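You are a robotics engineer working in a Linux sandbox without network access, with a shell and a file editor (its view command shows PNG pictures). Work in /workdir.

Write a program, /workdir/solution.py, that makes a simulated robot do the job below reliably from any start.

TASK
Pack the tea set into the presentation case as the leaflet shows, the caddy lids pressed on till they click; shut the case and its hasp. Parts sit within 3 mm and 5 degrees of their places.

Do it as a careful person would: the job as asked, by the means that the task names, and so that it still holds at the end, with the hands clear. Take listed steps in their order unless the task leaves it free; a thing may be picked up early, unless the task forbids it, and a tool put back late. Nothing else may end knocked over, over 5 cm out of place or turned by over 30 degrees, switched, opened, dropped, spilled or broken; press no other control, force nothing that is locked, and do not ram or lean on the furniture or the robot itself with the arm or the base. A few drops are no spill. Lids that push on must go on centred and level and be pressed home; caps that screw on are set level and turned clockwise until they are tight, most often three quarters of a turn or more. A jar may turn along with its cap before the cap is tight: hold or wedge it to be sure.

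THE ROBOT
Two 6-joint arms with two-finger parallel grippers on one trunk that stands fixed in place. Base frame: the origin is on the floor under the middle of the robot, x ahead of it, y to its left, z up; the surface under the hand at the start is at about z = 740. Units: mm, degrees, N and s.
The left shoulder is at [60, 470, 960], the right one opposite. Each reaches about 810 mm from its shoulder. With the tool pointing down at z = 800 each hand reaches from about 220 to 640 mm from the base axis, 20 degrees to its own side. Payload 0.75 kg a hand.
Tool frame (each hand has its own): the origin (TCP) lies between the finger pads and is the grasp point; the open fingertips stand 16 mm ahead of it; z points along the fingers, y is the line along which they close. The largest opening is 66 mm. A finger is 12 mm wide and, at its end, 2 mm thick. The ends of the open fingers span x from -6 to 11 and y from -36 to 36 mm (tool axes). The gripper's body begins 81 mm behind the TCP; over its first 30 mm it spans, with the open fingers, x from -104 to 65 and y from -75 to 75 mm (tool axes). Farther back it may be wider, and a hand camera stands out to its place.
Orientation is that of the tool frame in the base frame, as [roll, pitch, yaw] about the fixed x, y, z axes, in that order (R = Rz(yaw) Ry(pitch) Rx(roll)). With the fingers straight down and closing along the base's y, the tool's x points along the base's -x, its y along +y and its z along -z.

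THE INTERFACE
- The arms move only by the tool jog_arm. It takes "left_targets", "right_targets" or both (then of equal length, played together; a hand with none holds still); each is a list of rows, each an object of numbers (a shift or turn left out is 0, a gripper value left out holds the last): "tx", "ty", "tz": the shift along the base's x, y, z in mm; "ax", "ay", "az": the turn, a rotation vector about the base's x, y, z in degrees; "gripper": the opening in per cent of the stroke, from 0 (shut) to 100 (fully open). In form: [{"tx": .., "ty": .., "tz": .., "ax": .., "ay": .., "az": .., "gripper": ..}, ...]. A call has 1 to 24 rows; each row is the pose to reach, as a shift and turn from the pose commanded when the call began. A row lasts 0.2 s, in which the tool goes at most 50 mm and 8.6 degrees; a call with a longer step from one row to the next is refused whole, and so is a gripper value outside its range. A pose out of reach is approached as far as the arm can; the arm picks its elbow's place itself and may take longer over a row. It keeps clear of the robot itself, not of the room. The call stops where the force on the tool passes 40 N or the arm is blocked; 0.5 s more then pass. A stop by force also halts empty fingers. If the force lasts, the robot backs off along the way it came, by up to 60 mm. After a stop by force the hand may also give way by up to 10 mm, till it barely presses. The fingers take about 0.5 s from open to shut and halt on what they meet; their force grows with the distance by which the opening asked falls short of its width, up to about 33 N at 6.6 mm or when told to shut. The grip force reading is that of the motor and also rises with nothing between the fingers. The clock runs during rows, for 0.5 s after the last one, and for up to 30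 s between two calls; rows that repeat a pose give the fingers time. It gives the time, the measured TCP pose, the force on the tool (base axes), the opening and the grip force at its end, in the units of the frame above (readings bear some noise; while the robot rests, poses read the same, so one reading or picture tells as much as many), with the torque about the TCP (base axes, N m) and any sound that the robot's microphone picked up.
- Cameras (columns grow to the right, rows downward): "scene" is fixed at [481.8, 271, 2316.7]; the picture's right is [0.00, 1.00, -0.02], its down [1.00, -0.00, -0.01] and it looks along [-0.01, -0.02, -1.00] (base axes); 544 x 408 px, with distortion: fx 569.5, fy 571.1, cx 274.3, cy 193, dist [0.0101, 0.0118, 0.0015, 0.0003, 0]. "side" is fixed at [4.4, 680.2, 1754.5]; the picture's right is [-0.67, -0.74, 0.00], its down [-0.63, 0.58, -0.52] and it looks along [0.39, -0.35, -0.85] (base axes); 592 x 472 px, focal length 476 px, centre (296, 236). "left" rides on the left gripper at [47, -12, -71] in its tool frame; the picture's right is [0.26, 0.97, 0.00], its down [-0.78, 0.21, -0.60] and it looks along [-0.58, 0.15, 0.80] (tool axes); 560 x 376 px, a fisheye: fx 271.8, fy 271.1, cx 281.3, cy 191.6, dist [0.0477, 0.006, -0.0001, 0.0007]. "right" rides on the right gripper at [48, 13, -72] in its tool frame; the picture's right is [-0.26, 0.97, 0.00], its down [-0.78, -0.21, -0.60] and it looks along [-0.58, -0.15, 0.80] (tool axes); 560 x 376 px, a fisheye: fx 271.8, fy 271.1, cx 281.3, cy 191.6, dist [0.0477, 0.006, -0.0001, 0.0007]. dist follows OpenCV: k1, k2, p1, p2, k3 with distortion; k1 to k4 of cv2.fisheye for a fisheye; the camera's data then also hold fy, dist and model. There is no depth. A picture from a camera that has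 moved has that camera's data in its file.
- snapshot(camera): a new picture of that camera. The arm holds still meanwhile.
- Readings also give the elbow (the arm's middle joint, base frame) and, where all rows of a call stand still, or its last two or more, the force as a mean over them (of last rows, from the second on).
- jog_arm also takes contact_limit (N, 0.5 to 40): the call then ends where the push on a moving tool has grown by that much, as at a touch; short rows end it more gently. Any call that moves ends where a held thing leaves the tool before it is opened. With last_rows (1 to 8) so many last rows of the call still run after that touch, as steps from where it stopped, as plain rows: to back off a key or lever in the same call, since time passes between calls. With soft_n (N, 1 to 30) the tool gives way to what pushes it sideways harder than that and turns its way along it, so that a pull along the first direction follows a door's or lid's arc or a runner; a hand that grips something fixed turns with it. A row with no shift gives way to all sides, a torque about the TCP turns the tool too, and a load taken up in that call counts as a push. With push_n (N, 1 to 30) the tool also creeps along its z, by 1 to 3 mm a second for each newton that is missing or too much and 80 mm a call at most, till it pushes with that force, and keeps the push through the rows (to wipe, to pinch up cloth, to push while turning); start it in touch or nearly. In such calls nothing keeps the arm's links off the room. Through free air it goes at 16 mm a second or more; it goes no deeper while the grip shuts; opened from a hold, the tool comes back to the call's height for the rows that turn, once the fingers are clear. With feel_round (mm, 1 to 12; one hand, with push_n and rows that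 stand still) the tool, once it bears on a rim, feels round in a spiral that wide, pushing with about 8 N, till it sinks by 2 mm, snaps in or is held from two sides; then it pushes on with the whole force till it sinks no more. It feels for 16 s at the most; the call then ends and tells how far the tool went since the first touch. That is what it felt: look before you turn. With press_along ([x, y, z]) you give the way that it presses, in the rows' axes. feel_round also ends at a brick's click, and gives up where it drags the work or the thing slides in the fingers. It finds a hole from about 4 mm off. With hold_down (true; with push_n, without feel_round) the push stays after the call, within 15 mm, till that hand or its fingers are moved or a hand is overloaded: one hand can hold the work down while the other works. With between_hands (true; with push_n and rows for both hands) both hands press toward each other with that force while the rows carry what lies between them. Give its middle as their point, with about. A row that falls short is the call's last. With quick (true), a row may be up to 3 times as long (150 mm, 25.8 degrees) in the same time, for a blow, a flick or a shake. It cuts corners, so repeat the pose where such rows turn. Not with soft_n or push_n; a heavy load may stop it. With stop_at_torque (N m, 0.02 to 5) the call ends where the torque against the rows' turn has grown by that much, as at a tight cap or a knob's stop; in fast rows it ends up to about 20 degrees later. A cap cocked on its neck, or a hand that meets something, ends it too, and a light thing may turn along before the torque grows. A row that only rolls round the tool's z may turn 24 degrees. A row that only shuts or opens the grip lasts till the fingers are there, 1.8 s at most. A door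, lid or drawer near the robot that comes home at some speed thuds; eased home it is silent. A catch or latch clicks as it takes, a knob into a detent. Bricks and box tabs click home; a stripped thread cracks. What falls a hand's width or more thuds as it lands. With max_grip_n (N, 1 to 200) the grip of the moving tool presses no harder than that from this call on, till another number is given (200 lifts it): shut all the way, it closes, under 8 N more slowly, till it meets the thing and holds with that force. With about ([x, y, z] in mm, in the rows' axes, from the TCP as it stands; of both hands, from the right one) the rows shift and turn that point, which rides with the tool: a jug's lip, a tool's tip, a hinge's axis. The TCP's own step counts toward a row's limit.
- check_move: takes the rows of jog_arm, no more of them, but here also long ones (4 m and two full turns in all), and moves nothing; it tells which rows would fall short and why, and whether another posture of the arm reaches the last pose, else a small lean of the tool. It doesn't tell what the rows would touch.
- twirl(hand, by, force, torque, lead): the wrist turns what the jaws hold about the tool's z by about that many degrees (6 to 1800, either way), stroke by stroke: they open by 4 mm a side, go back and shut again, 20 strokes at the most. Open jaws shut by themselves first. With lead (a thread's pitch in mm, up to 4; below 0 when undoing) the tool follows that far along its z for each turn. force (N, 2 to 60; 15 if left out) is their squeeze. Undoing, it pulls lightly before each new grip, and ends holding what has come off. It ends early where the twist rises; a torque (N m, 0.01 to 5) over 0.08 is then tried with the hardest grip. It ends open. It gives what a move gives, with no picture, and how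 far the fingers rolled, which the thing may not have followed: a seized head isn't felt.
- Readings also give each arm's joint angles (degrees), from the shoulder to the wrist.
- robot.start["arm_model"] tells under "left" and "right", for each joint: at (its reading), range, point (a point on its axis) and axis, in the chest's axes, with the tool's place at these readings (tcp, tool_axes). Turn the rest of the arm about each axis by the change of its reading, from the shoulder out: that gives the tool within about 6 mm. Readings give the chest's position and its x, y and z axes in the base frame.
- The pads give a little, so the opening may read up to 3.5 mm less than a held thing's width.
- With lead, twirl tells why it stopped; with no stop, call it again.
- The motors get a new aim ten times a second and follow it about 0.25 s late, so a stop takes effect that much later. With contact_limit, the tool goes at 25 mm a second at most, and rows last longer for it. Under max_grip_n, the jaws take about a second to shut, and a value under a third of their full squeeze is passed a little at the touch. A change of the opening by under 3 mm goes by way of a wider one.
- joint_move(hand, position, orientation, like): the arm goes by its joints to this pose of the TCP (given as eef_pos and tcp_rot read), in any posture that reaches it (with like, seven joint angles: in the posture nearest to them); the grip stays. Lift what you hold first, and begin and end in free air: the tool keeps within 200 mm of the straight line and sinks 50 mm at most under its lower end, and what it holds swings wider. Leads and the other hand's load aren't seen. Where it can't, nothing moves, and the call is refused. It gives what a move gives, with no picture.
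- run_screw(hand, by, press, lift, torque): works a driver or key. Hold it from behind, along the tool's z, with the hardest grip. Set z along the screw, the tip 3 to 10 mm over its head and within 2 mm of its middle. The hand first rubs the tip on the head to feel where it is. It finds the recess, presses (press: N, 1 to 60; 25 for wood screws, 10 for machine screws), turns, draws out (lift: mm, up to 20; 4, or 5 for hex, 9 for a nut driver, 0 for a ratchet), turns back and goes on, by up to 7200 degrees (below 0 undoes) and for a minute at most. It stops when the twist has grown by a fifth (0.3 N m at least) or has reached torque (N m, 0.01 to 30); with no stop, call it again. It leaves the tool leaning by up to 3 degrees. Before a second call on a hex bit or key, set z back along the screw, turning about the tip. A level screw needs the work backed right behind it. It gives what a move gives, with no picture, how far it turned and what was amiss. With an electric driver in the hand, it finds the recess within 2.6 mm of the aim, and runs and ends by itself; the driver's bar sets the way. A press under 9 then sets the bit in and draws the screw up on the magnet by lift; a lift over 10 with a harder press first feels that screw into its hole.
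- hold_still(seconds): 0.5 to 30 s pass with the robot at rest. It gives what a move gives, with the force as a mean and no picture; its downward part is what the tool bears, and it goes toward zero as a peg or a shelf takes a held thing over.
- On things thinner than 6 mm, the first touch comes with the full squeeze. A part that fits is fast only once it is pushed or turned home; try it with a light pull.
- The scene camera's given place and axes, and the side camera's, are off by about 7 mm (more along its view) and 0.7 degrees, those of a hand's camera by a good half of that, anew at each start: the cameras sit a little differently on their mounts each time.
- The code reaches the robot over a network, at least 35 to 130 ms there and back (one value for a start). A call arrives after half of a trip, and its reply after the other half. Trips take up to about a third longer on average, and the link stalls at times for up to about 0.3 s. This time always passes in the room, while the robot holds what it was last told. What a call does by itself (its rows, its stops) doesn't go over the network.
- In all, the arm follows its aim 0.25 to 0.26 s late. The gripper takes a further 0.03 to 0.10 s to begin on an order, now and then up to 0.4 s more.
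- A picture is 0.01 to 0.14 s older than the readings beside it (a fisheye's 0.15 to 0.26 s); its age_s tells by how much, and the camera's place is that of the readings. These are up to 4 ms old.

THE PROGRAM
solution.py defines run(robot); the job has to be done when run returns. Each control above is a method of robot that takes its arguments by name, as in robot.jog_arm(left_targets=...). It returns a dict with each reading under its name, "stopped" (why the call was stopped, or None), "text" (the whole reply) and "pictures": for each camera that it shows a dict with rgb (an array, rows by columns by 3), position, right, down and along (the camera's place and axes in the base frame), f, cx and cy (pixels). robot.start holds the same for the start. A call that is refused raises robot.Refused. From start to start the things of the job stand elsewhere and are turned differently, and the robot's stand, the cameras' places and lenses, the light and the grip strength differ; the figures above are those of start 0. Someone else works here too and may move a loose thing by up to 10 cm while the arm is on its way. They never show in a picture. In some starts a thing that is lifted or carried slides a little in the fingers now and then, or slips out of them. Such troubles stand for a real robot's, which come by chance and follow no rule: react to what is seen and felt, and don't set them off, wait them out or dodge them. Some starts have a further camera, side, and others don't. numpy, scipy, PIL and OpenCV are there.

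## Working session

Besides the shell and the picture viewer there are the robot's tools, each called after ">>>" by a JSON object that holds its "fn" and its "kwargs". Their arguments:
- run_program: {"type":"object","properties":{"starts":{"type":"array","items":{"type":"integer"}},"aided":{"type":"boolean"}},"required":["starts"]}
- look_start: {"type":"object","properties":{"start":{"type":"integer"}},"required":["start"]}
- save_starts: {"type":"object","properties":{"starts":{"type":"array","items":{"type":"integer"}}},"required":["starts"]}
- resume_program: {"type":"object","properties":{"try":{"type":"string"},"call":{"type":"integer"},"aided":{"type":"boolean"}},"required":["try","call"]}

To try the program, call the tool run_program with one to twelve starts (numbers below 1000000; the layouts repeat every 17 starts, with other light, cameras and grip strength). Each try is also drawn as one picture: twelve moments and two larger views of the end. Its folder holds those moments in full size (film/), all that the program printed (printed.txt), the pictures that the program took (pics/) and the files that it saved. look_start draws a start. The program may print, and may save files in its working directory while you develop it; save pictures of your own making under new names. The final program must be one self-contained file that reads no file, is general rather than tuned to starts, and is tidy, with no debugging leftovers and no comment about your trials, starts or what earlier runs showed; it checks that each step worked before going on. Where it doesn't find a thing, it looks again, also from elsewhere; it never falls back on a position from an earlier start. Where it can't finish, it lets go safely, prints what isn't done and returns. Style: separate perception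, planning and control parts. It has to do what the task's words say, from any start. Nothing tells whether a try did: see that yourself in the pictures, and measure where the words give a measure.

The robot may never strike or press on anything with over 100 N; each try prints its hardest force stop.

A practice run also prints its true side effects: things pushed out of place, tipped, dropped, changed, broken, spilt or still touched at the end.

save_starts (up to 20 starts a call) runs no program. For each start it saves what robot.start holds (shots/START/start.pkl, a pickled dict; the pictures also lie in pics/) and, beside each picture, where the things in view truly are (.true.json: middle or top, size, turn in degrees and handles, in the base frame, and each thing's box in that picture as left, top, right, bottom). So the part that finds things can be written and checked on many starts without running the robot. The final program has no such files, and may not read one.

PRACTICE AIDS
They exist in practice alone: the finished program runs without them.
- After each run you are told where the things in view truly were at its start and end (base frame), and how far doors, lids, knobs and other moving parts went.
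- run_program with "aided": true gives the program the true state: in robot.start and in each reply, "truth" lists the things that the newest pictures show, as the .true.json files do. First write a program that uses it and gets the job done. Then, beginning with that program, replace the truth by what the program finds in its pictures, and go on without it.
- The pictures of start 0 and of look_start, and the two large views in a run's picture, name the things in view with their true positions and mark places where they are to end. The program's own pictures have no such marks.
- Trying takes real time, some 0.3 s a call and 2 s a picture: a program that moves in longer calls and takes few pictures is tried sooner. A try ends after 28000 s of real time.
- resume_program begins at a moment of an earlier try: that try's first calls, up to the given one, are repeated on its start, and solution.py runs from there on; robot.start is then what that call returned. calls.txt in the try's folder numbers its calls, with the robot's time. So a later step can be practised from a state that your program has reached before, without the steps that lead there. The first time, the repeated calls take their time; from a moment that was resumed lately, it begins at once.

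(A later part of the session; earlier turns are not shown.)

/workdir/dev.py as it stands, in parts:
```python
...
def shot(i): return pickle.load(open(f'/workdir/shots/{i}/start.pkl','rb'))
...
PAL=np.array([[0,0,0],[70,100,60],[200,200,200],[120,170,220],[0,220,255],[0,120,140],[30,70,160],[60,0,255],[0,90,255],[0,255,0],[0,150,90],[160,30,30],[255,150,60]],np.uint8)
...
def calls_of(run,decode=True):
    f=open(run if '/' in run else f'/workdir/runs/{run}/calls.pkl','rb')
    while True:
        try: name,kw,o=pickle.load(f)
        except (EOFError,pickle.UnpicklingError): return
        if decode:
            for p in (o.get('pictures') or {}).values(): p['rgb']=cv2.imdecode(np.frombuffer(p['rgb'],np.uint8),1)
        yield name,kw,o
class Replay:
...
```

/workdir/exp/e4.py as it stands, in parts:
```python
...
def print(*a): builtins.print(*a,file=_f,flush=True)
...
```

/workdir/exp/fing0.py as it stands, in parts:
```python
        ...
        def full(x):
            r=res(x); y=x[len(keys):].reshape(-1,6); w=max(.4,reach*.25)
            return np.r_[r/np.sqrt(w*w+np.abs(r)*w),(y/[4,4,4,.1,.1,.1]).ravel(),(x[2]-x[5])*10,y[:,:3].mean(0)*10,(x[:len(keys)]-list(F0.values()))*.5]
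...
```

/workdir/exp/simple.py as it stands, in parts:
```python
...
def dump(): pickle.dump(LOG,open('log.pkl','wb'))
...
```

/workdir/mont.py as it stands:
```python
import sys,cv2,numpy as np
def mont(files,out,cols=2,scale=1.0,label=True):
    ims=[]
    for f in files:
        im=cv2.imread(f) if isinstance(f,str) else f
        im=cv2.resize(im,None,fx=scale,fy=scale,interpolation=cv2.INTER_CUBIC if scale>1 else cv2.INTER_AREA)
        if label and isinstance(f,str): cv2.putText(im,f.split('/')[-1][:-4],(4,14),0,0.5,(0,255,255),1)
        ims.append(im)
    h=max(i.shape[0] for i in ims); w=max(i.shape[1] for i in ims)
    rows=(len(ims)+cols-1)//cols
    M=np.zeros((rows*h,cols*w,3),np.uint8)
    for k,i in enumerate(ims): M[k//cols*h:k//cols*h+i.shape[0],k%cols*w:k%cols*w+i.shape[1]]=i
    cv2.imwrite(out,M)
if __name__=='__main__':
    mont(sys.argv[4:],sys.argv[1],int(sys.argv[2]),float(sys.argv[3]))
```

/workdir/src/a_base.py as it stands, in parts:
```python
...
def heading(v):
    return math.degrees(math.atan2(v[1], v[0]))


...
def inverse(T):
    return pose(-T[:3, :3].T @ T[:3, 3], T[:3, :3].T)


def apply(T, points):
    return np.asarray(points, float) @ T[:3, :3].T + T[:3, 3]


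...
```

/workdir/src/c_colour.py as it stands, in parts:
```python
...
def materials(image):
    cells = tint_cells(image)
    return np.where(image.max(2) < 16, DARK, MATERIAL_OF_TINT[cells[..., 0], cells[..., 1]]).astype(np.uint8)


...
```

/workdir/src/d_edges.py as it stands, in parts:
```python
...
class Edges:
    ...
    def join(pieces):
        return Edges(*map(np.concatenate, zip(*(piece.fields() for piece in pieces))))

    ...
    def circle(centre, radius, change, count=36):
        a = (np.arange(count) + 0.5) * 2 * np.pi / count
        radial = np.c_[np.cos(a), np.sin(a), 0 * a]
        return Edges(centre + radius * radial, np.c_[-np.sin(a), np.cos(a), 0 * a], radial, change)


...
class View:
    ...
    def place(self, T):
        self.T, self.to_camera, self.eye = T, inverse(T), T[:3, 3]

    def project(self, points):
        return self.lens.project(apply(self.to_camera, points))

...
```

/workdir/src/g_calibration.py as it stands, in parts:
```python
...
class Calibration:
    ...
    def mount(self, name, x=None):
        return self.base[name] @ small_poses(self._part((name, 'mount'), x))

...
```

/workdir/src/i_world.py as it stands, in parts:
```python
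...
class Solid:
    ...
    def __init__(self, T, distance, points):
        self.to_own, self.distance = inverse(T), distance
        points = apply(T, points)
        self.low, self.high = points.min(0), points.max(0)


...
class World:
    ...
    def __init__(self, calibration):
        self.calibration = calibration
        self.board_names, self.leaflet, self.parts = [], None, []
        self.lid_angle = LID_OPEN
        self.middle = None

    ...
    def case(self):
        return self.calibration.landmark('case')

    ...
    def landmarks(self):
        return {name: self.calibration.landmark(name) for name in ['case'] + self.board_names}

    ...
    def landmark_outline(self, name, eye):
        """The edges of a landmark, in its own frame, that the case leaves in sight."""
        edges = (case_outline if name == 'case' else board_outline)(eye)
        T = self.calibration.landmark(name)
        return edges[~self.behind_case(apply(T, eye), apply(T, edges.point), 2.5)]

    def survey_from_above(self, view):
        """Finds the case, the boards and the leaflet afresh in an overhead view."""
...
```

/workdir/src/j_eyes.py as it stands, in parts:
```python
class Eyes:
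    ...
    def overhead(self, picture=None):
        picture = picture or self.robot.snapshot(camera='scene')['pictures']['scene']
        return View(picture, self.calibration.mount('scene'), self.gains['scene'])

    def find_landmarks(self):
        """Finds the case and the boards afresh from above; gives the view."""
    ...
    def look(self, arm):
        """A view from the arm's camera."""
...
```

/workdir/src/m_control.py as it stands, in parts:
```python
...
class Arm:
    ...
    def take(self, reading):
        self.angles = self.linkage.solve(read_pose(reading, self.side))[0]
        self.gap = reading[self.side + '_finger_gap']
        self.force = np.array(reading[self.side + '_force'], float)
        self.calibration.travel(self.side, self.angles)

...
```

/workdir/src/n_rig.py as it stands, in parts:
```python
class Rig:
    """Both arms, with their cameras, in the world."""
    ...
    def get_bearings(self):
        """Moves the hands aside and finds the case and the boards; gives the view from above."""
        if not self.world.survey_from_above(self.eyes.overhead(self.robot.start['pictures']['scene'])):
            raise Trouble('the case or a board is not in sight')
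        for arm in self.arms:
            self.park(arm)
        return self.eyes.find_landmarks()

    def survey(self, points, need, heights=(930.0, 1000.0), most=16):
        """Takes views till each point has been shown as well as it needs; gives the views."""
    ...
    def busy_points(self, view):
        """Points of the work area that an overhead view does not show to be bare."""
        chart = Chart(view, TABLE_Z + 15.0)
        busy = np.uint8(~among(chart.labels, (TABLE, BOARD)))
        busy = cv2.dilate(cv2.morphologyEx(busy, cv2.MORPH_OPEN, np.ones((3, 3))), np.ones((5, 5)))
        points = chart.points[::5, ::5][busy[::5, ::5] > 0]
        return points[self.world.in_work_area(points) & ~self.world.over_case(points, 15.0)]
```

>>> {"fn": "run_program", "kwargs": {"starts": [9,10,11,12,13,14,15], "aided": true}}

```text
start 9: the program ran to its end; ended at 64 s after 34 calls; force stops 0; side effects: none; picture: runs/013_start9/film.png
truly, at the start (base frame, mm): presentation case middle [471.0, -30.0, 762.0], turned -90.0 degrees; teapot middle [570.0, 477.0, 765.0], turned -144.0 degrees; infuser middle [443.0, 200.0, 764.0], turned -156.0 degrees; teapot lid middle [275.0, 170.0, 756.0], turned -84.0 degrees; pitcher middle [359.0, 422.0, 773.0], turned 174.0 degrees; tea sieve middle [445.0, 327.0, 757.0], turned 31.0 degrees; red caddy middle [550.0, 279.0, 777.0], turned -43.0 degrees; green caddy middle [595.0, 372.0, 777.0], turned -44.0 degrees; bamboo saucer middle [299.0, 91.0, 747.0], turned -158.0 degrees; flowered cup middle [391.0, -499.0, 760.0], turned -42.0 degrees; bamboo saucer middle [334.0, -276.0, 755.0], turned 95.0 degrees; flowered cup middle [305.0, -141.0, 757.0], turned 135.0 degrees; bamboo saucer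 middle [283.0, -349.0, 753.0], turned 85.0 degrees; flowered cup middle [540.0, -321.0, 765.0], turned -151.0 degrees; bamboo saucer middle [383.0, -378.0, 755.0], turned 16.0 degrees; flowered cup middle [491.0, -526.0, 757.0], turned -1.0 degrees
truly, at the end (base frame, mm): presentation case middle [471.0, -30.0, 762.0], turned -90.0 degrees; teapot middle [570.0, 477.0, 765.0], turned -144.0 degrees; infuser middle [443.0, 200.0, 764.0], turned -156.0 degrees; teapot lid middle [275.0, 170.0, 756.0], turned -84.0 degrees; pitcher middle [359.0, 422.0, 773.0], turned 174.0 degrees; tea sieve middle [445.0, 327.0, 757.0], turned 31.0 degrees; red caddy middle [550.0, 279.0, 777.0], turned -43.0 degrees; green caddy middle [595.0, 372.0, 777.0], turned -44.0 degrees; bamboo saucer middle [299.0, 91.0, 747.0], turned -158.0 degrees; flowered cup middle [391.0, -499.0, 760.0], turned -42.0 degrees; bamboo saucer middle [334.0, -276.0, 755.0], turned 95.0 degrees; flowered cup middle [305.0, -141.0, 757.0], turned 135.0 degrees; bamboo saucer middle [283.0, -349.0, 753.0], turned 85.0 degrees; flowered cup middle [540.0, -321.0, 765.0], turned -151.0 degrees; bamboo saucer middle [383.0, -378.0, 755.0], turned 16.0 degrees; flowered cup middle [491.0, -526.0, 757.0], turned -1.0 degrees

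start 10: the program ran to its end; ended at 59 s after 28 calls; force stops 0; side effects: none; picture: runs/013_start10/film.png
truly, at the start (base frame, mm): presentation case middle [497.0, 68.0, 762.0], turned -92.0 degrees; teapot middle [485.0, 483.0, 773.0], turned -162.0 degrees; infuser middle [426.0, 349.0, 764.0], turned -69.0 degrees; teapot lid middle [269.0, 427.0, 752.0], turned -8.0 degrees; pitcher middle [597.0, 384.0, 773.0], turned 121.0 degrees; tea sieve middle [312.0, 124.0, 749.0], turned -102.0 degrees; red caddy middle [298.0, 246.0, 774.0], turned 39.0 degrees; green caddy middle [285.0, 579.0, 769.0], turned 174.0 degrees; bamboo saucer middle [305.0, -177.0, 755.0], turned -102.0 degrees; flowered cup middle [515.0, -165.0, 765.0], turned -90.0 degrees; bamboo saucer middle [298.0, 22.0, 747.0], turned 101.0 degrees; flowered cup middle [340.0, -438.0, 757.0], turned 87.0 degrees; bamboo saucer middle [445.0, -233.0, 755.0], turned -101.0 degrees; flowered cup middle [652.0, -189.0, 759.0], turned -27.0 degrees; bamboo saucer middle [302.0, -340.0, 755.0], turned -174.0 degrees; flowered cup middle [601.0, -305.0, 765.0], turned 165.0 degrees
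truly, at the end (base frame, mm): presentation case middle [497.0, 68.0, 762.0], turned -92.0 degrees; teapot middle [485.0, 483.0, 773.0], turned -162.0 degrees; infuser middle [426.0, 349.0, 764.0], turned -69.0 degrees; teapot lid middle [269.0, 427.0, 752.0], turned -8.0 degrees; pitcher middle [597.0, 384.0, 773.0], turned 121.0 degrees; tea sieve middle [312.0, 124.0, 749.0], turned -102.0 degrees; red caddy middle [298.0, 246.0, 774.0], turned 39.0 degrees; green caddy middle [285.0, 579.0, 769.0], turned 174.0 degrees; bamboo saucer middle [305.0, -177.0, 755.0], turned -102.0 degrees; flowered cup middle [515.0, -165.0, 765.0], turned -90.0 degrees; bamboo saucer middle [298.0, 22.0, 747.0], turned 101.0 degrees; flowered cup middle [340.0, -438.0, 757.0], turned 87.0 degrees; bamboo saucer middle [445.0, -233.0, 755.0], turned -101.0 degrees; flowered cup middle [652.0, -189.0, 759.0], turned -27.0 degrees; bamboo saucer middle [302.0, -340.0, 755.0], turned -174.0 degrees; flowered cup middle [601.0, -305.0, 765.0], turned 165.0 degrees

start 11: the program ran to its end; ended at 66 s after 30 calls; force stops 0; side effects: none; picture: runs/013_start11/film.png
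truly, at the start (base frame, mm): presentation case middle [544.0, 66.0, 762.0], turned 179.0 degrees; teapot middle [320.0, 513.0, 773.0], turned -62.0 degrees; infuser middle [319.0, 351.0, 764.0], turned 148.0 degrees; teapot lid middle [432.0, 573.0, 752.0], turned -130.0 degrees; pitcher middle [525.0, 378.0, 773.0], turned 179.0 degrees; tea sieve middle [289.0, 210.0, 749.0], turned -118.0 degrees; red caddy middle [510.0, 276.0, 777.0], turned 47.0 degrees; green caddy middle [613.0, 419.0, 777.0], turned 165.0 degrees; bamboo saucer middle [311.0, 115.0, 747.0], turned -151.0 degrees; flowered cup middle [392.0, -421.0, 757.0], turned 49.0 degrees; bamboo saucer middle [356.0, -304.0, 755.0], turned 166.0 degrees; flowered cup middle [317.0, -11.0, 757.0], turned 18.0 degrees; bamboo saucer middle [422.0, -117.0, 754.0], turned 125.0 degrees; flowered cup middle [685.0, -256.0, 757.0], turned -168.0 degrees; bamboo saucer middle [532.0, -246.0, 755.0], turned -112.0 degrees; flowered cup middle [500.0, -420.0, 757.0], turned 115.0 degrees
truly, at the end (base frame, mm): presentation case middle [544.0, 66.0, 762.0], turned 179.0 degrees; teapot middle [320.0, 513.0, 773.0], turned -62.0 degrees; infuser middle [319.0, 351.0, 764.0], turned 148.0 degrees; teapot lid middle [432.0, 573.0, 752.0], turned -130.0 degrees; pitcher middle [525.0, 378.0, 773.0], turned 179.0 degrees; tea sieve middle [289.0, 210.0, 749.0], turned -118.0 degrees; red caddy middle [510.0, 276.0, 777.0], turned 47.0 degrees; green caddy middle [613.0, 419.0, 777.0], turned 165.0 degrees; bamboo saucer middle [311.0, 115.0, 747.0], turned -151.0 degrees; flowered cup middle [392.0, -421.0, 757.0], turned 49.0 degrees; bamboo saucer middle [356.0, -304.0, 755.0], turned 166.0 degrees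; flowered cup middle [317.0, -11.0, 757.0], turned 18.0 degrees; bamboo saucer middle [422.0, -117.0, 754.0], turned 125.0 degrees; flowered cup middle [685.0, -256.0, 757.0], turned -168.0 degrees; bamboo saucer middle [532.0, -246.0, 755.0], turned -112.0 degrees; flowered cup middle [500.0, -420.0, 757.0], turned 115.0 degrees

start 12: the program ran to its end; ended at 54 s after 28 calls; force stops 0; side effects: none; picture: runs/013_start12/film.png
truly, at the start (base frame, mm): presentation case middle [494.0, -33.0, 762.0], turned 4.0 degrees; teapot middle [345.0, 309.0, 773.0], turned 136.0 degrees; infuser middle [658.0, 482.0, 756.0], turned -71.0 degrees; teapot lid middle [522.0, 179.0, 760.0], turned -13.0 degrees; pitcher middle [376.0, 186.0, 773.0], turned 128.0 degrees; tea sieve middle [477.0, 285.0, 757.0], turned -89.0 degrees; red caddy middle [568.0, 380.0, 777.0], turned 111.0 degrees; green caddy middle [399.0, 453.0, 769.0], turned -172.0 degrees; bamboo saucer middle [357.0, -239.0, 755.0], turned 46.0 degrees; flowered cup middle [650.0, -358.0, 765.0], turned 152.0 degrees; bamboo saucer middle [438.0, -368.0, 755.0], turned 78.0 degrees; flowered cup middle [555.0, -250.0, 765.0], turned 137.0 degrees; bamboo saucer middle [464.0, -243.0, 755.0], turned 50.0 degrees; flowered cup middle [580.0, -474.0, 765.0], turned 89.0 degrees; bamboo saucer middle [668.0, -234.0, 755.0], turned -24.0 degrees; flowered cup middle [438.0, -542.0, 757.0], turned 93.0 degrees
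truly, at the end (base frame, mm): presentation case middle [494.0, -33.0, 762.0], turned 4.0 degrees; teapot middle [345.0, 309.0, 773.0], turned 136.0 degrees; infuser middle [658.0, 482.0, 756.0], turned -71.0 degrees; teapot lid middle [522.0, 179.0, 760.0], turned -13.0 degrees; pitcher middle [376.0, 186.0, 773.0], turned 128.0 degrees; tea sieve middle [477.0, 285.0, 757.0], turned -89.0 degrees; red caddy middle [568.0, 380.0, 777.0], turned 111.0 degrees; green caddy middle [399.0, 453.0, 769.0], turned -172.0 degrees; bamboo saucer middle [357.0, -239.0, 755.0], turned 46.0 degrees; flowered cup middle [650.0, -358.0, 765.0], turned 152.0 degrees; bamboo saucer middle [438.0, -368.0, 755.0], turned 78.0 degrees; flowered cup middle [555.0, -250.0, 765.0], turned 137.0 degrees; bamboo saucer middle [464.0, -243.0, 755.0], turned 50.0 degrees; flowered cup middle [580.0, -474.0, 765.0], turned 89.0 degrees; bamboo saucer middle [668.0, -234.0, 755.0], turned -24.0 degrees; flowered cup middle [438.0, -542.0, 757.0], turned 93.0 degrees

start 13: the program ran to its end; ended at 73 s after 35 calls; force stops 0; side effects: none; picture: runs/013_start13/film.png
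truly, at the start (base frame, mm): presentation case middle [471.0, 70.0, 762.0], turned -90.0 degrees; teapot middle [311.0, 467.0, 773.0], turned -153.0 degrees; infuser middle [422.0, 374.0, 764.0], turned -137.0 degrees; teapot lid middle [270.0, 375.0, 752.0], turned 99.0 degrees; pitcher middle [591.0, 316.0, 773.0], turned -70.0 degrees; tea sieve middle [501.0, 313.0, 757.0], turned -9.0 degrees; red caddy middle [312.0, 143.0, 769.0], turned 26.0 degrees; green caddy middle [560.0, 575.0, 769.0], turned 66.0 degrees; bamboo saucer middle [306.0, 62.0, 747.0], turned -72.0 degrees; flowered cup middle [437.0, -179.0, 765.0], turned -13.0 degrees; bamboo saucer middle [294.0, -288.0, 755.0], turned -62.0 degrees; flowered cup middle [357.0, -400.0, 765.0], turned -144.0 degrees; bamboo saucer middle [579.0, -360.0, 755.0], turned 161.0 degrees; flowered cup middle [700.0, -104.0, 757.0], turned -117.0 degrees; bamboo saucer middle [732.0, -213.0, 747.0], turned -118.0 degrees; flowered cup middle [459.0, -262.0, 765.0], turned 46.0 degrees
truly, at the end (base frame, mm): presentation case middle [471.0, 70.0, 762.0], turned -90.0 degrees; teapot middle [311.0, 467.0, 773.0], turned -153.0 degrees; infuser middle [422.0, 374.0, 764.0], turned -137.0 degrees; teapot lid middle [270.0, 375.0, 752.0], turned 99.0 degrees; pitcher middle [591.0, 316.0, 773.0], turned -70.0 degrees; tea sieve middle [501.0, 313.0, 757.0], turned -9.0 degrees; red caddy middle [312.0, 143.0, 769.0], turned 26.0 degrees; green caddy middle [560.0, 575.0, 769.0], turned 66.0 degrees; bamboo saucer middle [306.0, 62.0, 747.0], turned -72.0 degrees; flowered cup middle [437.0, -179.0, 765.0], turned -13.0 degrees; bamboo saucer middle [294.0, -288.0, 755.0], turned -62.0 degrees; flowered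 cup middle [357.0, -400.0, 765.0], turned -144.0 degrees; bamboo saucer middle [579.0, -360.0, 755.0], turned 161.0 degrees; flowered cup middle [700.0, -104.0, 757.0], turned -117.0 degrees; bamboo saucer middle [732.0, -213.0, 747.0], turned -118.0 degrees; flowered cup middle [459.0, -262.0, 765.0], turned 46.0 degrees

start 14: the program ran to its end; ended at 64 s after 32 calls; force stops 0; side effects: none; picture: runs/013_start14/film.png
truly, at the start (base frame, mm): presentation case middle [486.0, -34.0, 762.0], turned -88.0 degrees; teapot middle [296.0, 421.0, 773.0], turned 49.0 degrees; infuser middle [318.0, 242.0, 764.0], turned -132.0 degrees; teapot lid middle [288.0, 86.0, 752.0], turned -108.0 degrees; pitcher middle [437.0, 485.0, 765.0], turned 157.0 degrees; tea sieve middle [466.0, 205.0, 757.0], turned 142.0 degrees; red caddy middle [549.0, 483.0, 769.0], turned -168.0 degrees; green caddy middle [497.0, 354.0, 777.0], turned 160.0 degrees; bamboo saucer middle [327.0, -331.0, 755.0], turned 77.0 degrees; flowered cup middle [343.0, -515.0, 759.0], turned 157.0 degrees; bamboo saucer middle [298.0, -55.0, 747.0], turned 22.0 degrees; flowered cup middle [651.0, -343.0, 759.0], turned 151.0 degrees; bamboo saucer middle [523.0, -337.0, 755.0], turned 1.0 degrees; flowered cup middle [683.0, -260.0, 757.0], turned 97.0 degrees; bamboo saucer middle [474.0, -493.0, 753.0], turned 175.0 degrees; flowered cup middle [417.0, -346.0, 765.0], turned 160.0 degrees
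truly, at the end (base frame, mm): presentation case middle [486.0, -34.0, 762.0], turned -88.0 degrees; teapot middle [296.0, 421.0, 773.0], turned 49.0 degrees; infuser middle [318.0, 242.0, 764.0], turned -132.0 degrees; teapot lid middle [288.0, 86.0, 752.0], turned -108.0 degrees; pitcher middle [437.0, 485.0, 765.0], turned 157.0 degrees; tea sieve middle [466.0, 205.0, 757.0], turned 142.0 degrees; red caddy middle [549.0, 483.0, 769.0], turned -168.0 degrees; green caddy middle [497.0, 354.0, 777.0], turned 160.0 degrees; bamboo saucer middle [327.0, -331.0, 755.0], turned 77.0 degrees; flowered cup middle [343.0, -515.0, 759.0], turned 157.0 degrees; bamboo saucer middle [298.0, -55.0, 747.0], turned 22.0 degrees; flowered cup middle [651.0, -343.0, 759.0], turned 151.0 degrees; bamboo saucer middle [523.0, -337.0, 755.0], turned 1.0 degrees; flowered cup middle [683.0, -260.0, 757.0], turned 97.0 degrees; bamboo saucer middle [474.0, -493.0, 753.0], turned 175.0 degrees; flowered cup middle [417.0, -346.0, 765.0], turned 160.0 degrees

start 15: the program ran to its end; ended at 58 s after 27 calls; force stops 0; side effects: none; picture: runs/013_start15/film.png
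truly, at the start (base frame, mm): presentation case middle [622.0, 218.0, 762.0], turned -19.0 degrees; teapot middle [351.0, 570.0, 773.0], turned 34.0 degrees; infuser middle [476.0, 544.0, 764.0], turned 95.0 degrees; teapot lid middle [635.0, 439.0, 760.0], turned -101.0 degrees; pitcher middle [386.0, 372.0, 765.0], turned -11.0 degrees; tea sieve middle [649.0, 719.0, 749.0], turned -121.0 degrees; red caddy middle [569.0, 496.0, 777.0], turned -156.0 degrees; green caddy middle [495.0, 466.0, 777.0], turned 64.0 degrees; bamboo saucer middle [374.0, 240.0, 747.0], turned 64.0 degrees; flowered cup middle [660.0, -52.0, 765.0], turned -87.0 degrees; bamboo saucer middle [671.0, -163.0, 755.0], turned 129.0 degrees; flowered cup middle [323.0, -19.0, 757.0], turned -164.0 degrees; bamboo saucer middle [420.0, -1.0, 755.0], turned -159.0 degrees; flowered cup middle [554.0, -251.0, 757.0], turned 93.0 degrees; bamboo saucer middle [373.0, 108.0, 747.0], turned 6.0 degrees; flowered cup middle [379.0, -184.0, 765.0], turned -166.0 degrees
truly, at the end (base frame, mm): presentation case middle [622.0, 218.0, 762.0], turned -19.0 degrees; teapot middle [351.0, 570.0, 773.0], turned 34.0 degrees; infuser middle [476.0, 544.0, 764.0], turned 95.0 degrees; teapot lid middle [635.0, 439.0, 760.0], turned -101.0 degrees; pitcher middle [386.0, 372.0, 765.0], turned -11.0 degrees; tea sieve middle [649.0, 719.0, 749.0], turned -121.0 degrees; red caddy middle [569.0, 496.0, 777.0], turned -156.0 degrees; green caddy middle [495.0, 466.0, 777.0], turned 64.0 degrees; bamboo saucer middle [374.0, 240.0, 747.0], turned 64.0 degrees; flowered cup middle [660.0, -52.0, 765.0], turned -87.0 degrees; bamboo saucer middle [671.0, -163.0, 755.0], turned 129.0 degrees; flowered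 cup middle [323.0, -19.0, 757.0], turned -164.0 degrees; bamboo saucer middle [420.0, -1.0, 755.0], turned -159.0 degrees; flowered cup middle [554.0, -251.0, 757.0], turned 93.0 degrees; bamboo saucer middle [373.0, 108.0, 747.0], turned 6.0 degrees; flowered cup middle [379.0, -184.0, 765.0], turned -166.0 degrees
```

```bash
cd /workdir && cat > sol.py <<'E'
import glob as _glob
for _n in sorted(_glob.glob('/workdir/src/*.py')):
    exec(compile(open(_n).read(), _n, 'exec'), globals())
E
cat > exp/mk.py <<'E'
from dev import *
from sol import *
RUNS={int(os.path.basename(r).split('start')[1]):os.path.basename(r) for r in glob.glob('/workdir/runs/01[123]_start*')}
def truth_of(run):
    d={}
    for n,k,o in calls_of(run,False):
        for t in o.get('truth') or []: d[(t['name'],tuple(t['centre']))]=t
    return list(d.values())
def load(i):
    D=pickle.load(open(f'/workdir/exp/sv{i}.pkl','rb'))
    for v in D['views']+[D['top']]:
        v.image=cv2.GaussianBlur(v.raw.astype(np.float32),(0,0),0.6)*np.float32(v.gains); v.labels=materials(v.image)
    return D
if __name__=='__main__':
  for i in range(17):
    robot=Replay(RUNS[i]); rig=Rig(robot); top=rig.get_bearings(); pts=rig.busy_points(top)
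    views=rig.survey(pts,np.full(len(pts),2.0))
    print(i,len(views),' '.join('%d/%d'%tuple(np.sum(list(v.support.values()),0)) if v.support else '-' for v in views))
    for v in views+[top]:
        v.gains=(v.image/np.maximum(cv2.GaussianBlur(v.raw.astype(np.float32),(0,0),0.6),1e-6))[200,280]; del v.image, v.labels
    pickle.dump(dict(world=rig.world,views=views,top=top,truth=truth_of(RUNS[i])),open(f'exp/sv{i}.pkl','wb'))
E
./py exp/mk.py; rm -f exp/inst_*.pkl exp/views.pkl; df -h . | tail -1
cat > exp/t.py <<'E'
from mk import *
from mont import mont
D=load(int(sys.argv[1])); print(D['truth'][:3])
mont([np.uint8(np.clip(v.image[...,::-1]*1.3,0,255)) for v in D['views']],'v/a.png',3,0.9)
E
./py exp/t.py 1
```

```text
/dev/vda        252G  2.5G   79G   3% /Traceback (most recent call last):
  File "/workdir/exp/mk.py", line 17, in <module>
    views=rig.survey(pts,np.full(len(pts),2.0))
  File "/workdir/src/n_rig.py", line 83, in survey
    self.travel(arm, poses.pop(nearest), gap=FULL_GAP)
    ~~~~~~~~~~~^^^^^^^^^^^^^^^^^^^^^^^^^^^^^^^^^^^^^^^
  File "/workdir/src/n_rig.py", line 36, in travel
    self._go(arm, goal, hand_balls(max(arm.gap, options.get('gap', 0.0))), self.solids_for(arm), **options)
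    ~~~~~~~~^^^^^^^^^^^^^^^^^^^^^^^^^^^^^^^^^^^^^^^^^^^^^^^^^^^^^^^^^^^^^^^^^^^^^^^^^^^^^^^^^^^^^^^^^^^^^^^
  File "/workdir/src/n_rig.py", line 42, in _go
    stopped = arm.follow(route, rest=2, **options)['stopped']
              ~~~~~~~~~~^^^^^^^^^^^^^^^^^^^^^^^^^^
  File "/workdir/src/m_control.py", line 56, in follow
    reply = self.send(commands + commands[-1:] * rest, **options)
  File "/workdir/src/m_control.py", line 39, in send
    reply = self.robot.jog_arm(**{self.side + '_targets': rows}, **options)
  File "/workdir/dev.py", line 57, in call
    n,k,o=next(s.it); s.n+=1; s.last=o
          ~~~~^^^^^^
StopIteration
Traceback (most recent call last):
  File "/workdir/exp/t.py", line 3, in <module>
    D=load(int(sys.argv[1])); print(D['truth'][:3])
  File "/workdir/exp/mk.py", line 10, in load
    D=pickle.load(open(f'/workdir/exp/sv{i}.pkl','rb'))
                  ~~~~^^^^^^^^^^^^^^^^^^^^^^^^^^^^^^^^
FileNotFoundError: [Errno 2] No such file or directory: '/workdir/exp/sv1.pkl'
```

View /workdir/v/a.png

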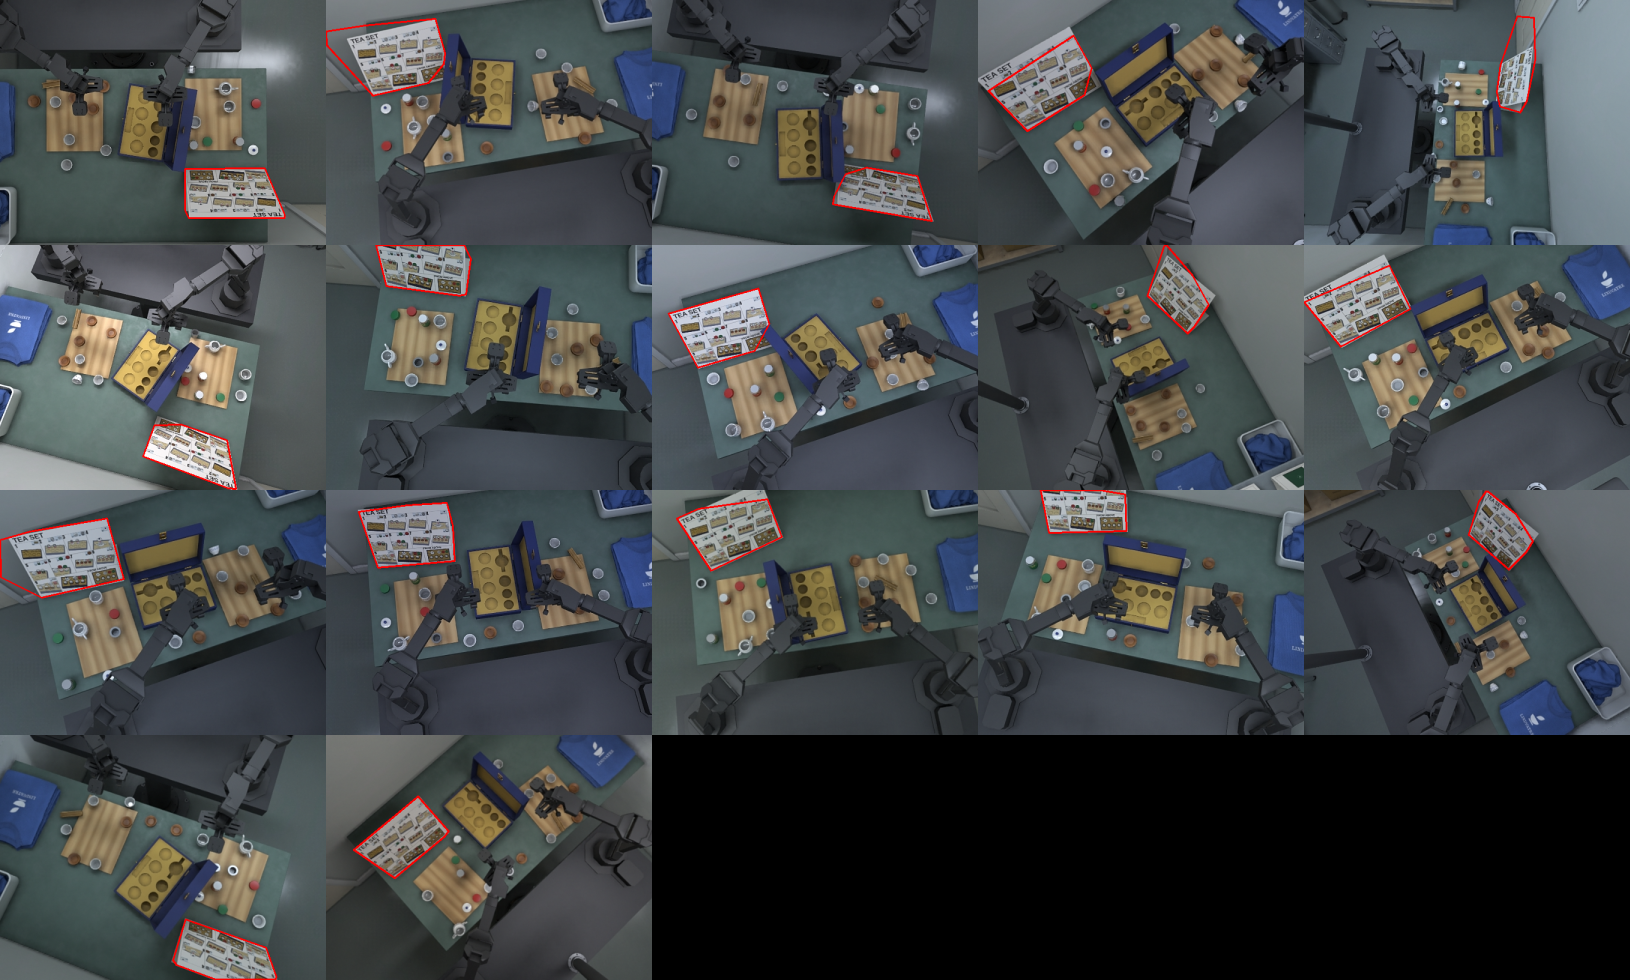

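```bash
cd /workdir && python3 - <<'E'
s=open('exp/mk.py').read()
i=s.index("    robot=Replay"); j=s.index("    print(i,len")
s=s[:i]+'''    it=(c for c in calls_of(RUNS[i]) if c[0]!='note'); robot=Fake(next(it)[2]); rig=Rig(robot); views=[]
    rig.world.survey_from_above(rig.eyes.overhead(robot.start['pictures']['scene']))
    for n,k,o in it:
        robot.o=o
        if n=='jog_arm': rig.arms['right_targets' in k].take(o)
        elif k['camera']=='scene': top=rig.eyes.find_landmarks()
        else: views.append(rig.eyes.look(rig.arms[k['camera']=='right']))
    for v in views: v.place(rig.world.case@inverse(v.case)@v.T)
    top.place(rig.calibration.mount('scene'))
'''+s[j:]
s=s.replace("if __name__","class Fake:\n    def __init__(s,start): s.start=start\n    def snapshot(s,**k): return s.o\nif __name__")
open('exp/mk.py','w').write(s)
E
./py exp/mk.py && ./py exp/t.py 1
```

```text
0 12 298/312 149/165 82/94 59/70 38/45 90/106 243/262 63/75 49/56 142/156 29/30 165/170
1 12 87/102 437/477 116/122 66/75 46/51 21/22 322/343 35/42 282/302 332/368 145/157 170/190
2 12 143/185 171/199 66/85 60/76 21/27 19/27 71/79 289/296 95/107 375/414 56/57 49/50
3 14 126/142 169/190 73/78 68/75 29/35 82/89 453/519 236/262 59/66 - 59/68 78/86 237/255 236/262
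4 13 211/233 146/170 236/270 165/177 64/74 99/109 441/479 307/325 116/132 70/73 20/21 40/41 94/98
5 13 65/71 111/124 68/81 52/55 42/51 13/14 - 410/445 71/82 36/42 69/86 204/227 261/302
6 13 64/95 173/210 95/124 56/77 24/37 222/250 74/92 67/83 57/65 86/97 31/37 57/77 43/51
7 11 77/89 89/102 68/73 141/157 65/73 62/74 34/35 78/88 278/302 218/237 66/69
8 12 87/113 222/275 192/228 71/83 135/145 371/414 83/100 118/135 73/93 99/112 38/44 47/49
9 15 87/98 79/95 236/264 54/66 57/67 75/81 133/153 72/82 177/191 350/386 240/256 45/61 73/79 38/39 67/69
10 12 90/100 218/235 51/61 87/97 72/84 119/123 105/129 222/252 95/109 237/270 206/233 367/399
11 13 112/125 96/115 287/306 46/59 - 169/182 213/232 193/244 90/97 86/94 60/70 38/42 36/43
12 12 31/133 13/76 22/101 8/72 6/62 11/74 4/41 96/112 99/130 262/300 182/216 75/96
13 15 147/161 271/291 262/279 253/286 53/65 - - 70/73 50/59 468/532 233/253 261/295 - 38/47 150/159
14 14 91/104 214/219 185/205 57/66 167/175 182/187 92/99 172/175 213/222 46/52 99/107 214/222 66/68 -
15 11 80/101 81/98 63/72 46/58 32/38 165/191 408/456 182/212 200/225 136/162 190/207
16 12 85/107 114/129 279/337 178/201 92/106 409/448 109/114 49/50 27/28 8/9 13/18 58/69
[{'name': 'presentation case', 'centre': [555.0, 80.0, 762.0], 'size': [326.0, 213.0, 45.0], 'yaw': -13.0, 'tilt': 0, 'foot_top_z': [740.0, 785.0]}, {'name': 'teapot', 'centre': [444.0, 445.0, 773.0], 'size': [109.0, 60.0, 50.0], 'yaw': -3.0, 'tilt': 0, 'foot_top_z': [748.0, 798.0]}, {'name': 'infuser', 'centre': [291.0, 316.0, 764.0], 'size': [46.0, 46.0, 33.0], 'yaw': 53.0, 'tilt': 0, 'foot_top_z': [748.0, 781.0]}]
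```

View /workdir/v/a.png

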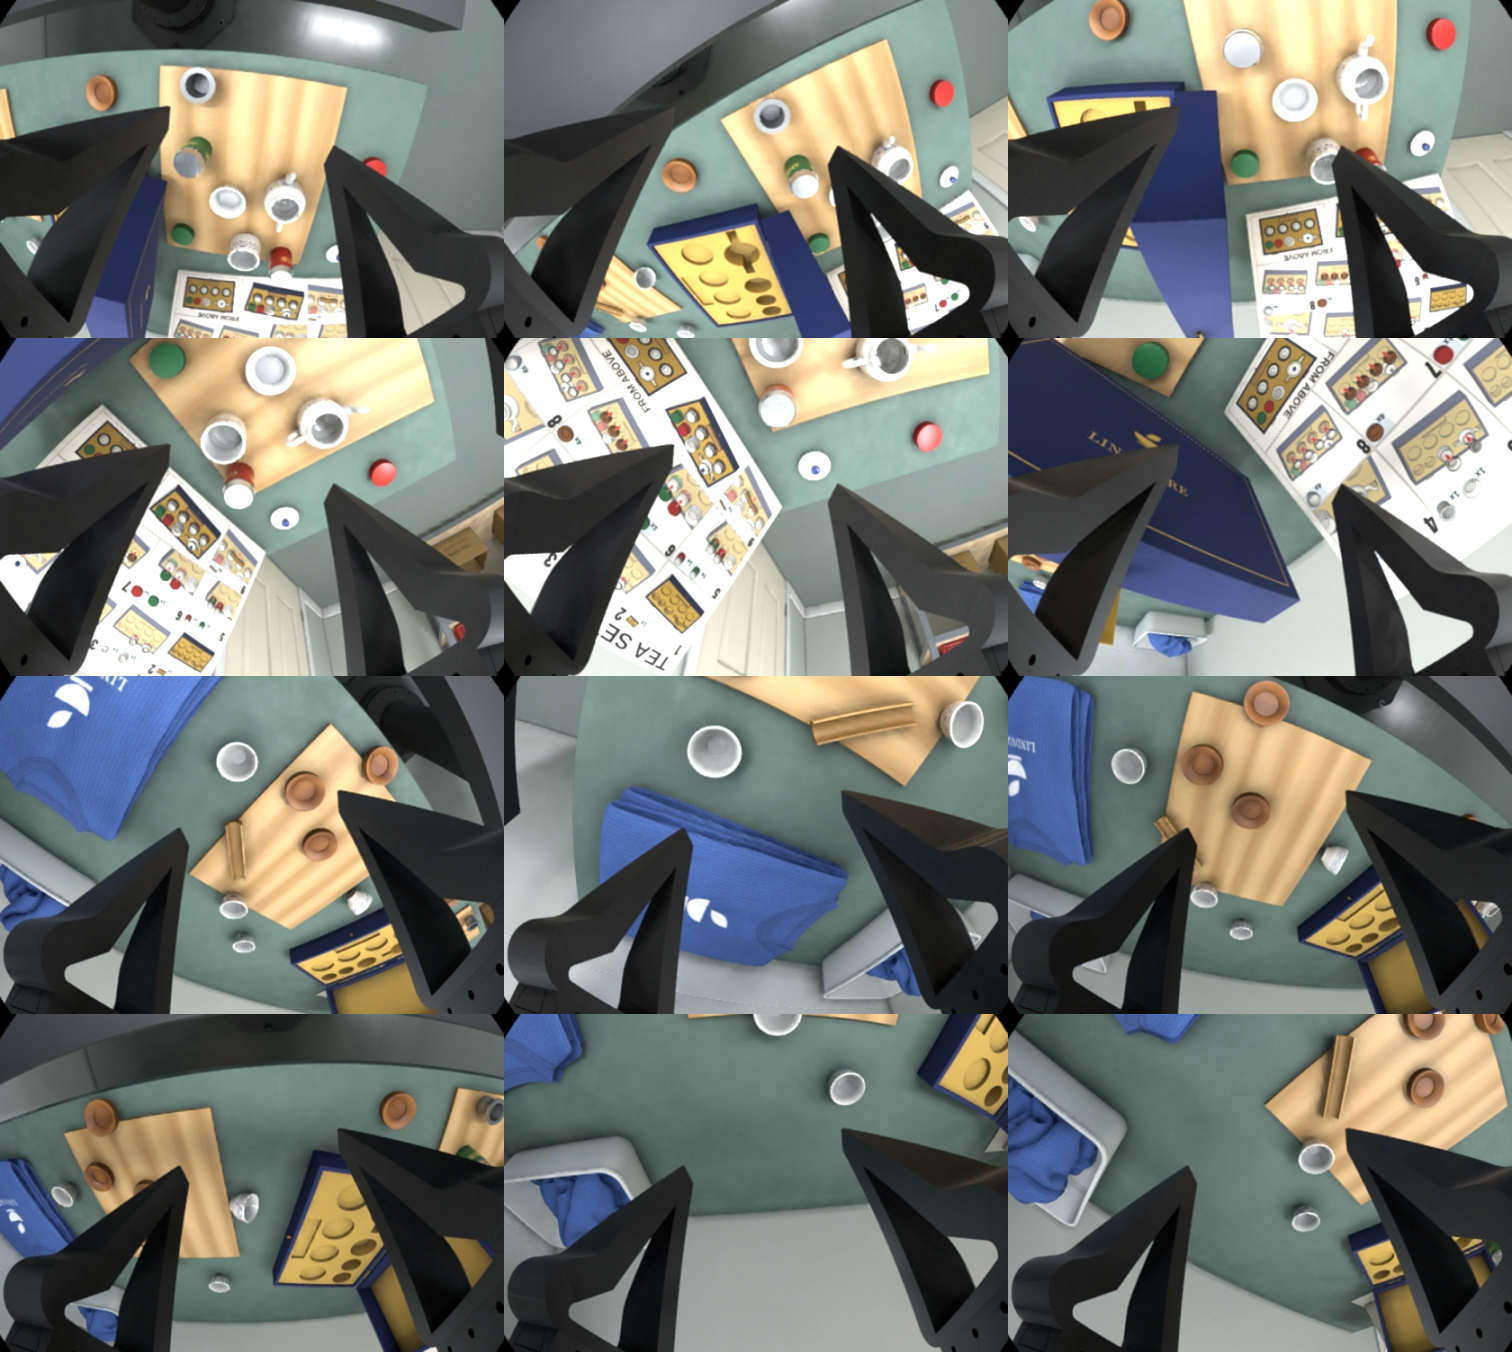

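```bash
cd /workdir && cat >> dev.py <<'E'
def draw(v,items,s=2.0,gain=1.2):
    "items: (points,colour)"
    im=cv2.resize(np.uint8(np.clip(v.image[...,::-1]*gain,0,255)),None,fx=s,fy=s,interpolation=cv2.INTER_CUBIC)
    for P,c in items:
        if len(P):
            for u in (v.project(P)+.5)*s-.5:
                if np.all(np.abs(u)<5000): cv2.circle(im,(int(round(u[0])),int(round(u[1]))),1,c,-1)
    return im
E
cat > exp/t.py <<'E'
from mk import *
from mont import mont
D=load(12); W=D['world']; ims=[]
print({k:(T[:2,3],heading(T[:3,0])) for k,T in W.landmarks().items()},W.calibration.x)
for v in D['views'][:1]+[D['top']]:
    ims.append(draw(v,[(apply(T,W.landmark_outline(n,apply(inverse(T),v.eye)).point),(0,0,255)) for n,T in W.landmarks().items()],1.4))
ims.append(cv2.resize(PAL[D['views'][0].labels],None,fx=1.4,fy=1.4))
ims.append(cv2.resize(np.ascontiguousarray(shot(12)['pictures']['left']['rgb'][...,::-1]),None,fx=1.4,fy=1.4))
mont(ims,'v/a.png',2,1)
E
./py exp/t.py
```

```text
{'case': (array([489.7 , -23.81]), 4.841495669791224), 'left board': (array([499.31, 292.95]), 1.8637952481349054), 'right board': (array([ 507.65, -347.37]), 0.6074495282828337)} [  -0.96    0.38    0.43    2.4     0.87    0.12    0.11    0.06    0.      0.01    0.18    0.16    0.26    0.     -0.     -0.     -0.      0.     -0.     -0.     -0.     -0.     -0.68    0.48
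  -10.86    0.06    0.06   -0.15    0.2    -0.16    0.09    1.44   -0.24   -0.98   -0.02   -0.02    0.     -0.04   -0.15   -0.2     0.72   -0.      0.01    0.     -0.02   -0.01   -0.02   -0.06
   -0.05   -0.02   -0.6    -2.9    -3.84   -0.1    -0.17    0.09   -1.37    1.54   -7.79    0.08    0.06   -0.92  489.7   -23.81    4.84  499.31  292.95    1.86  507.65 -347.37    0.61]
```

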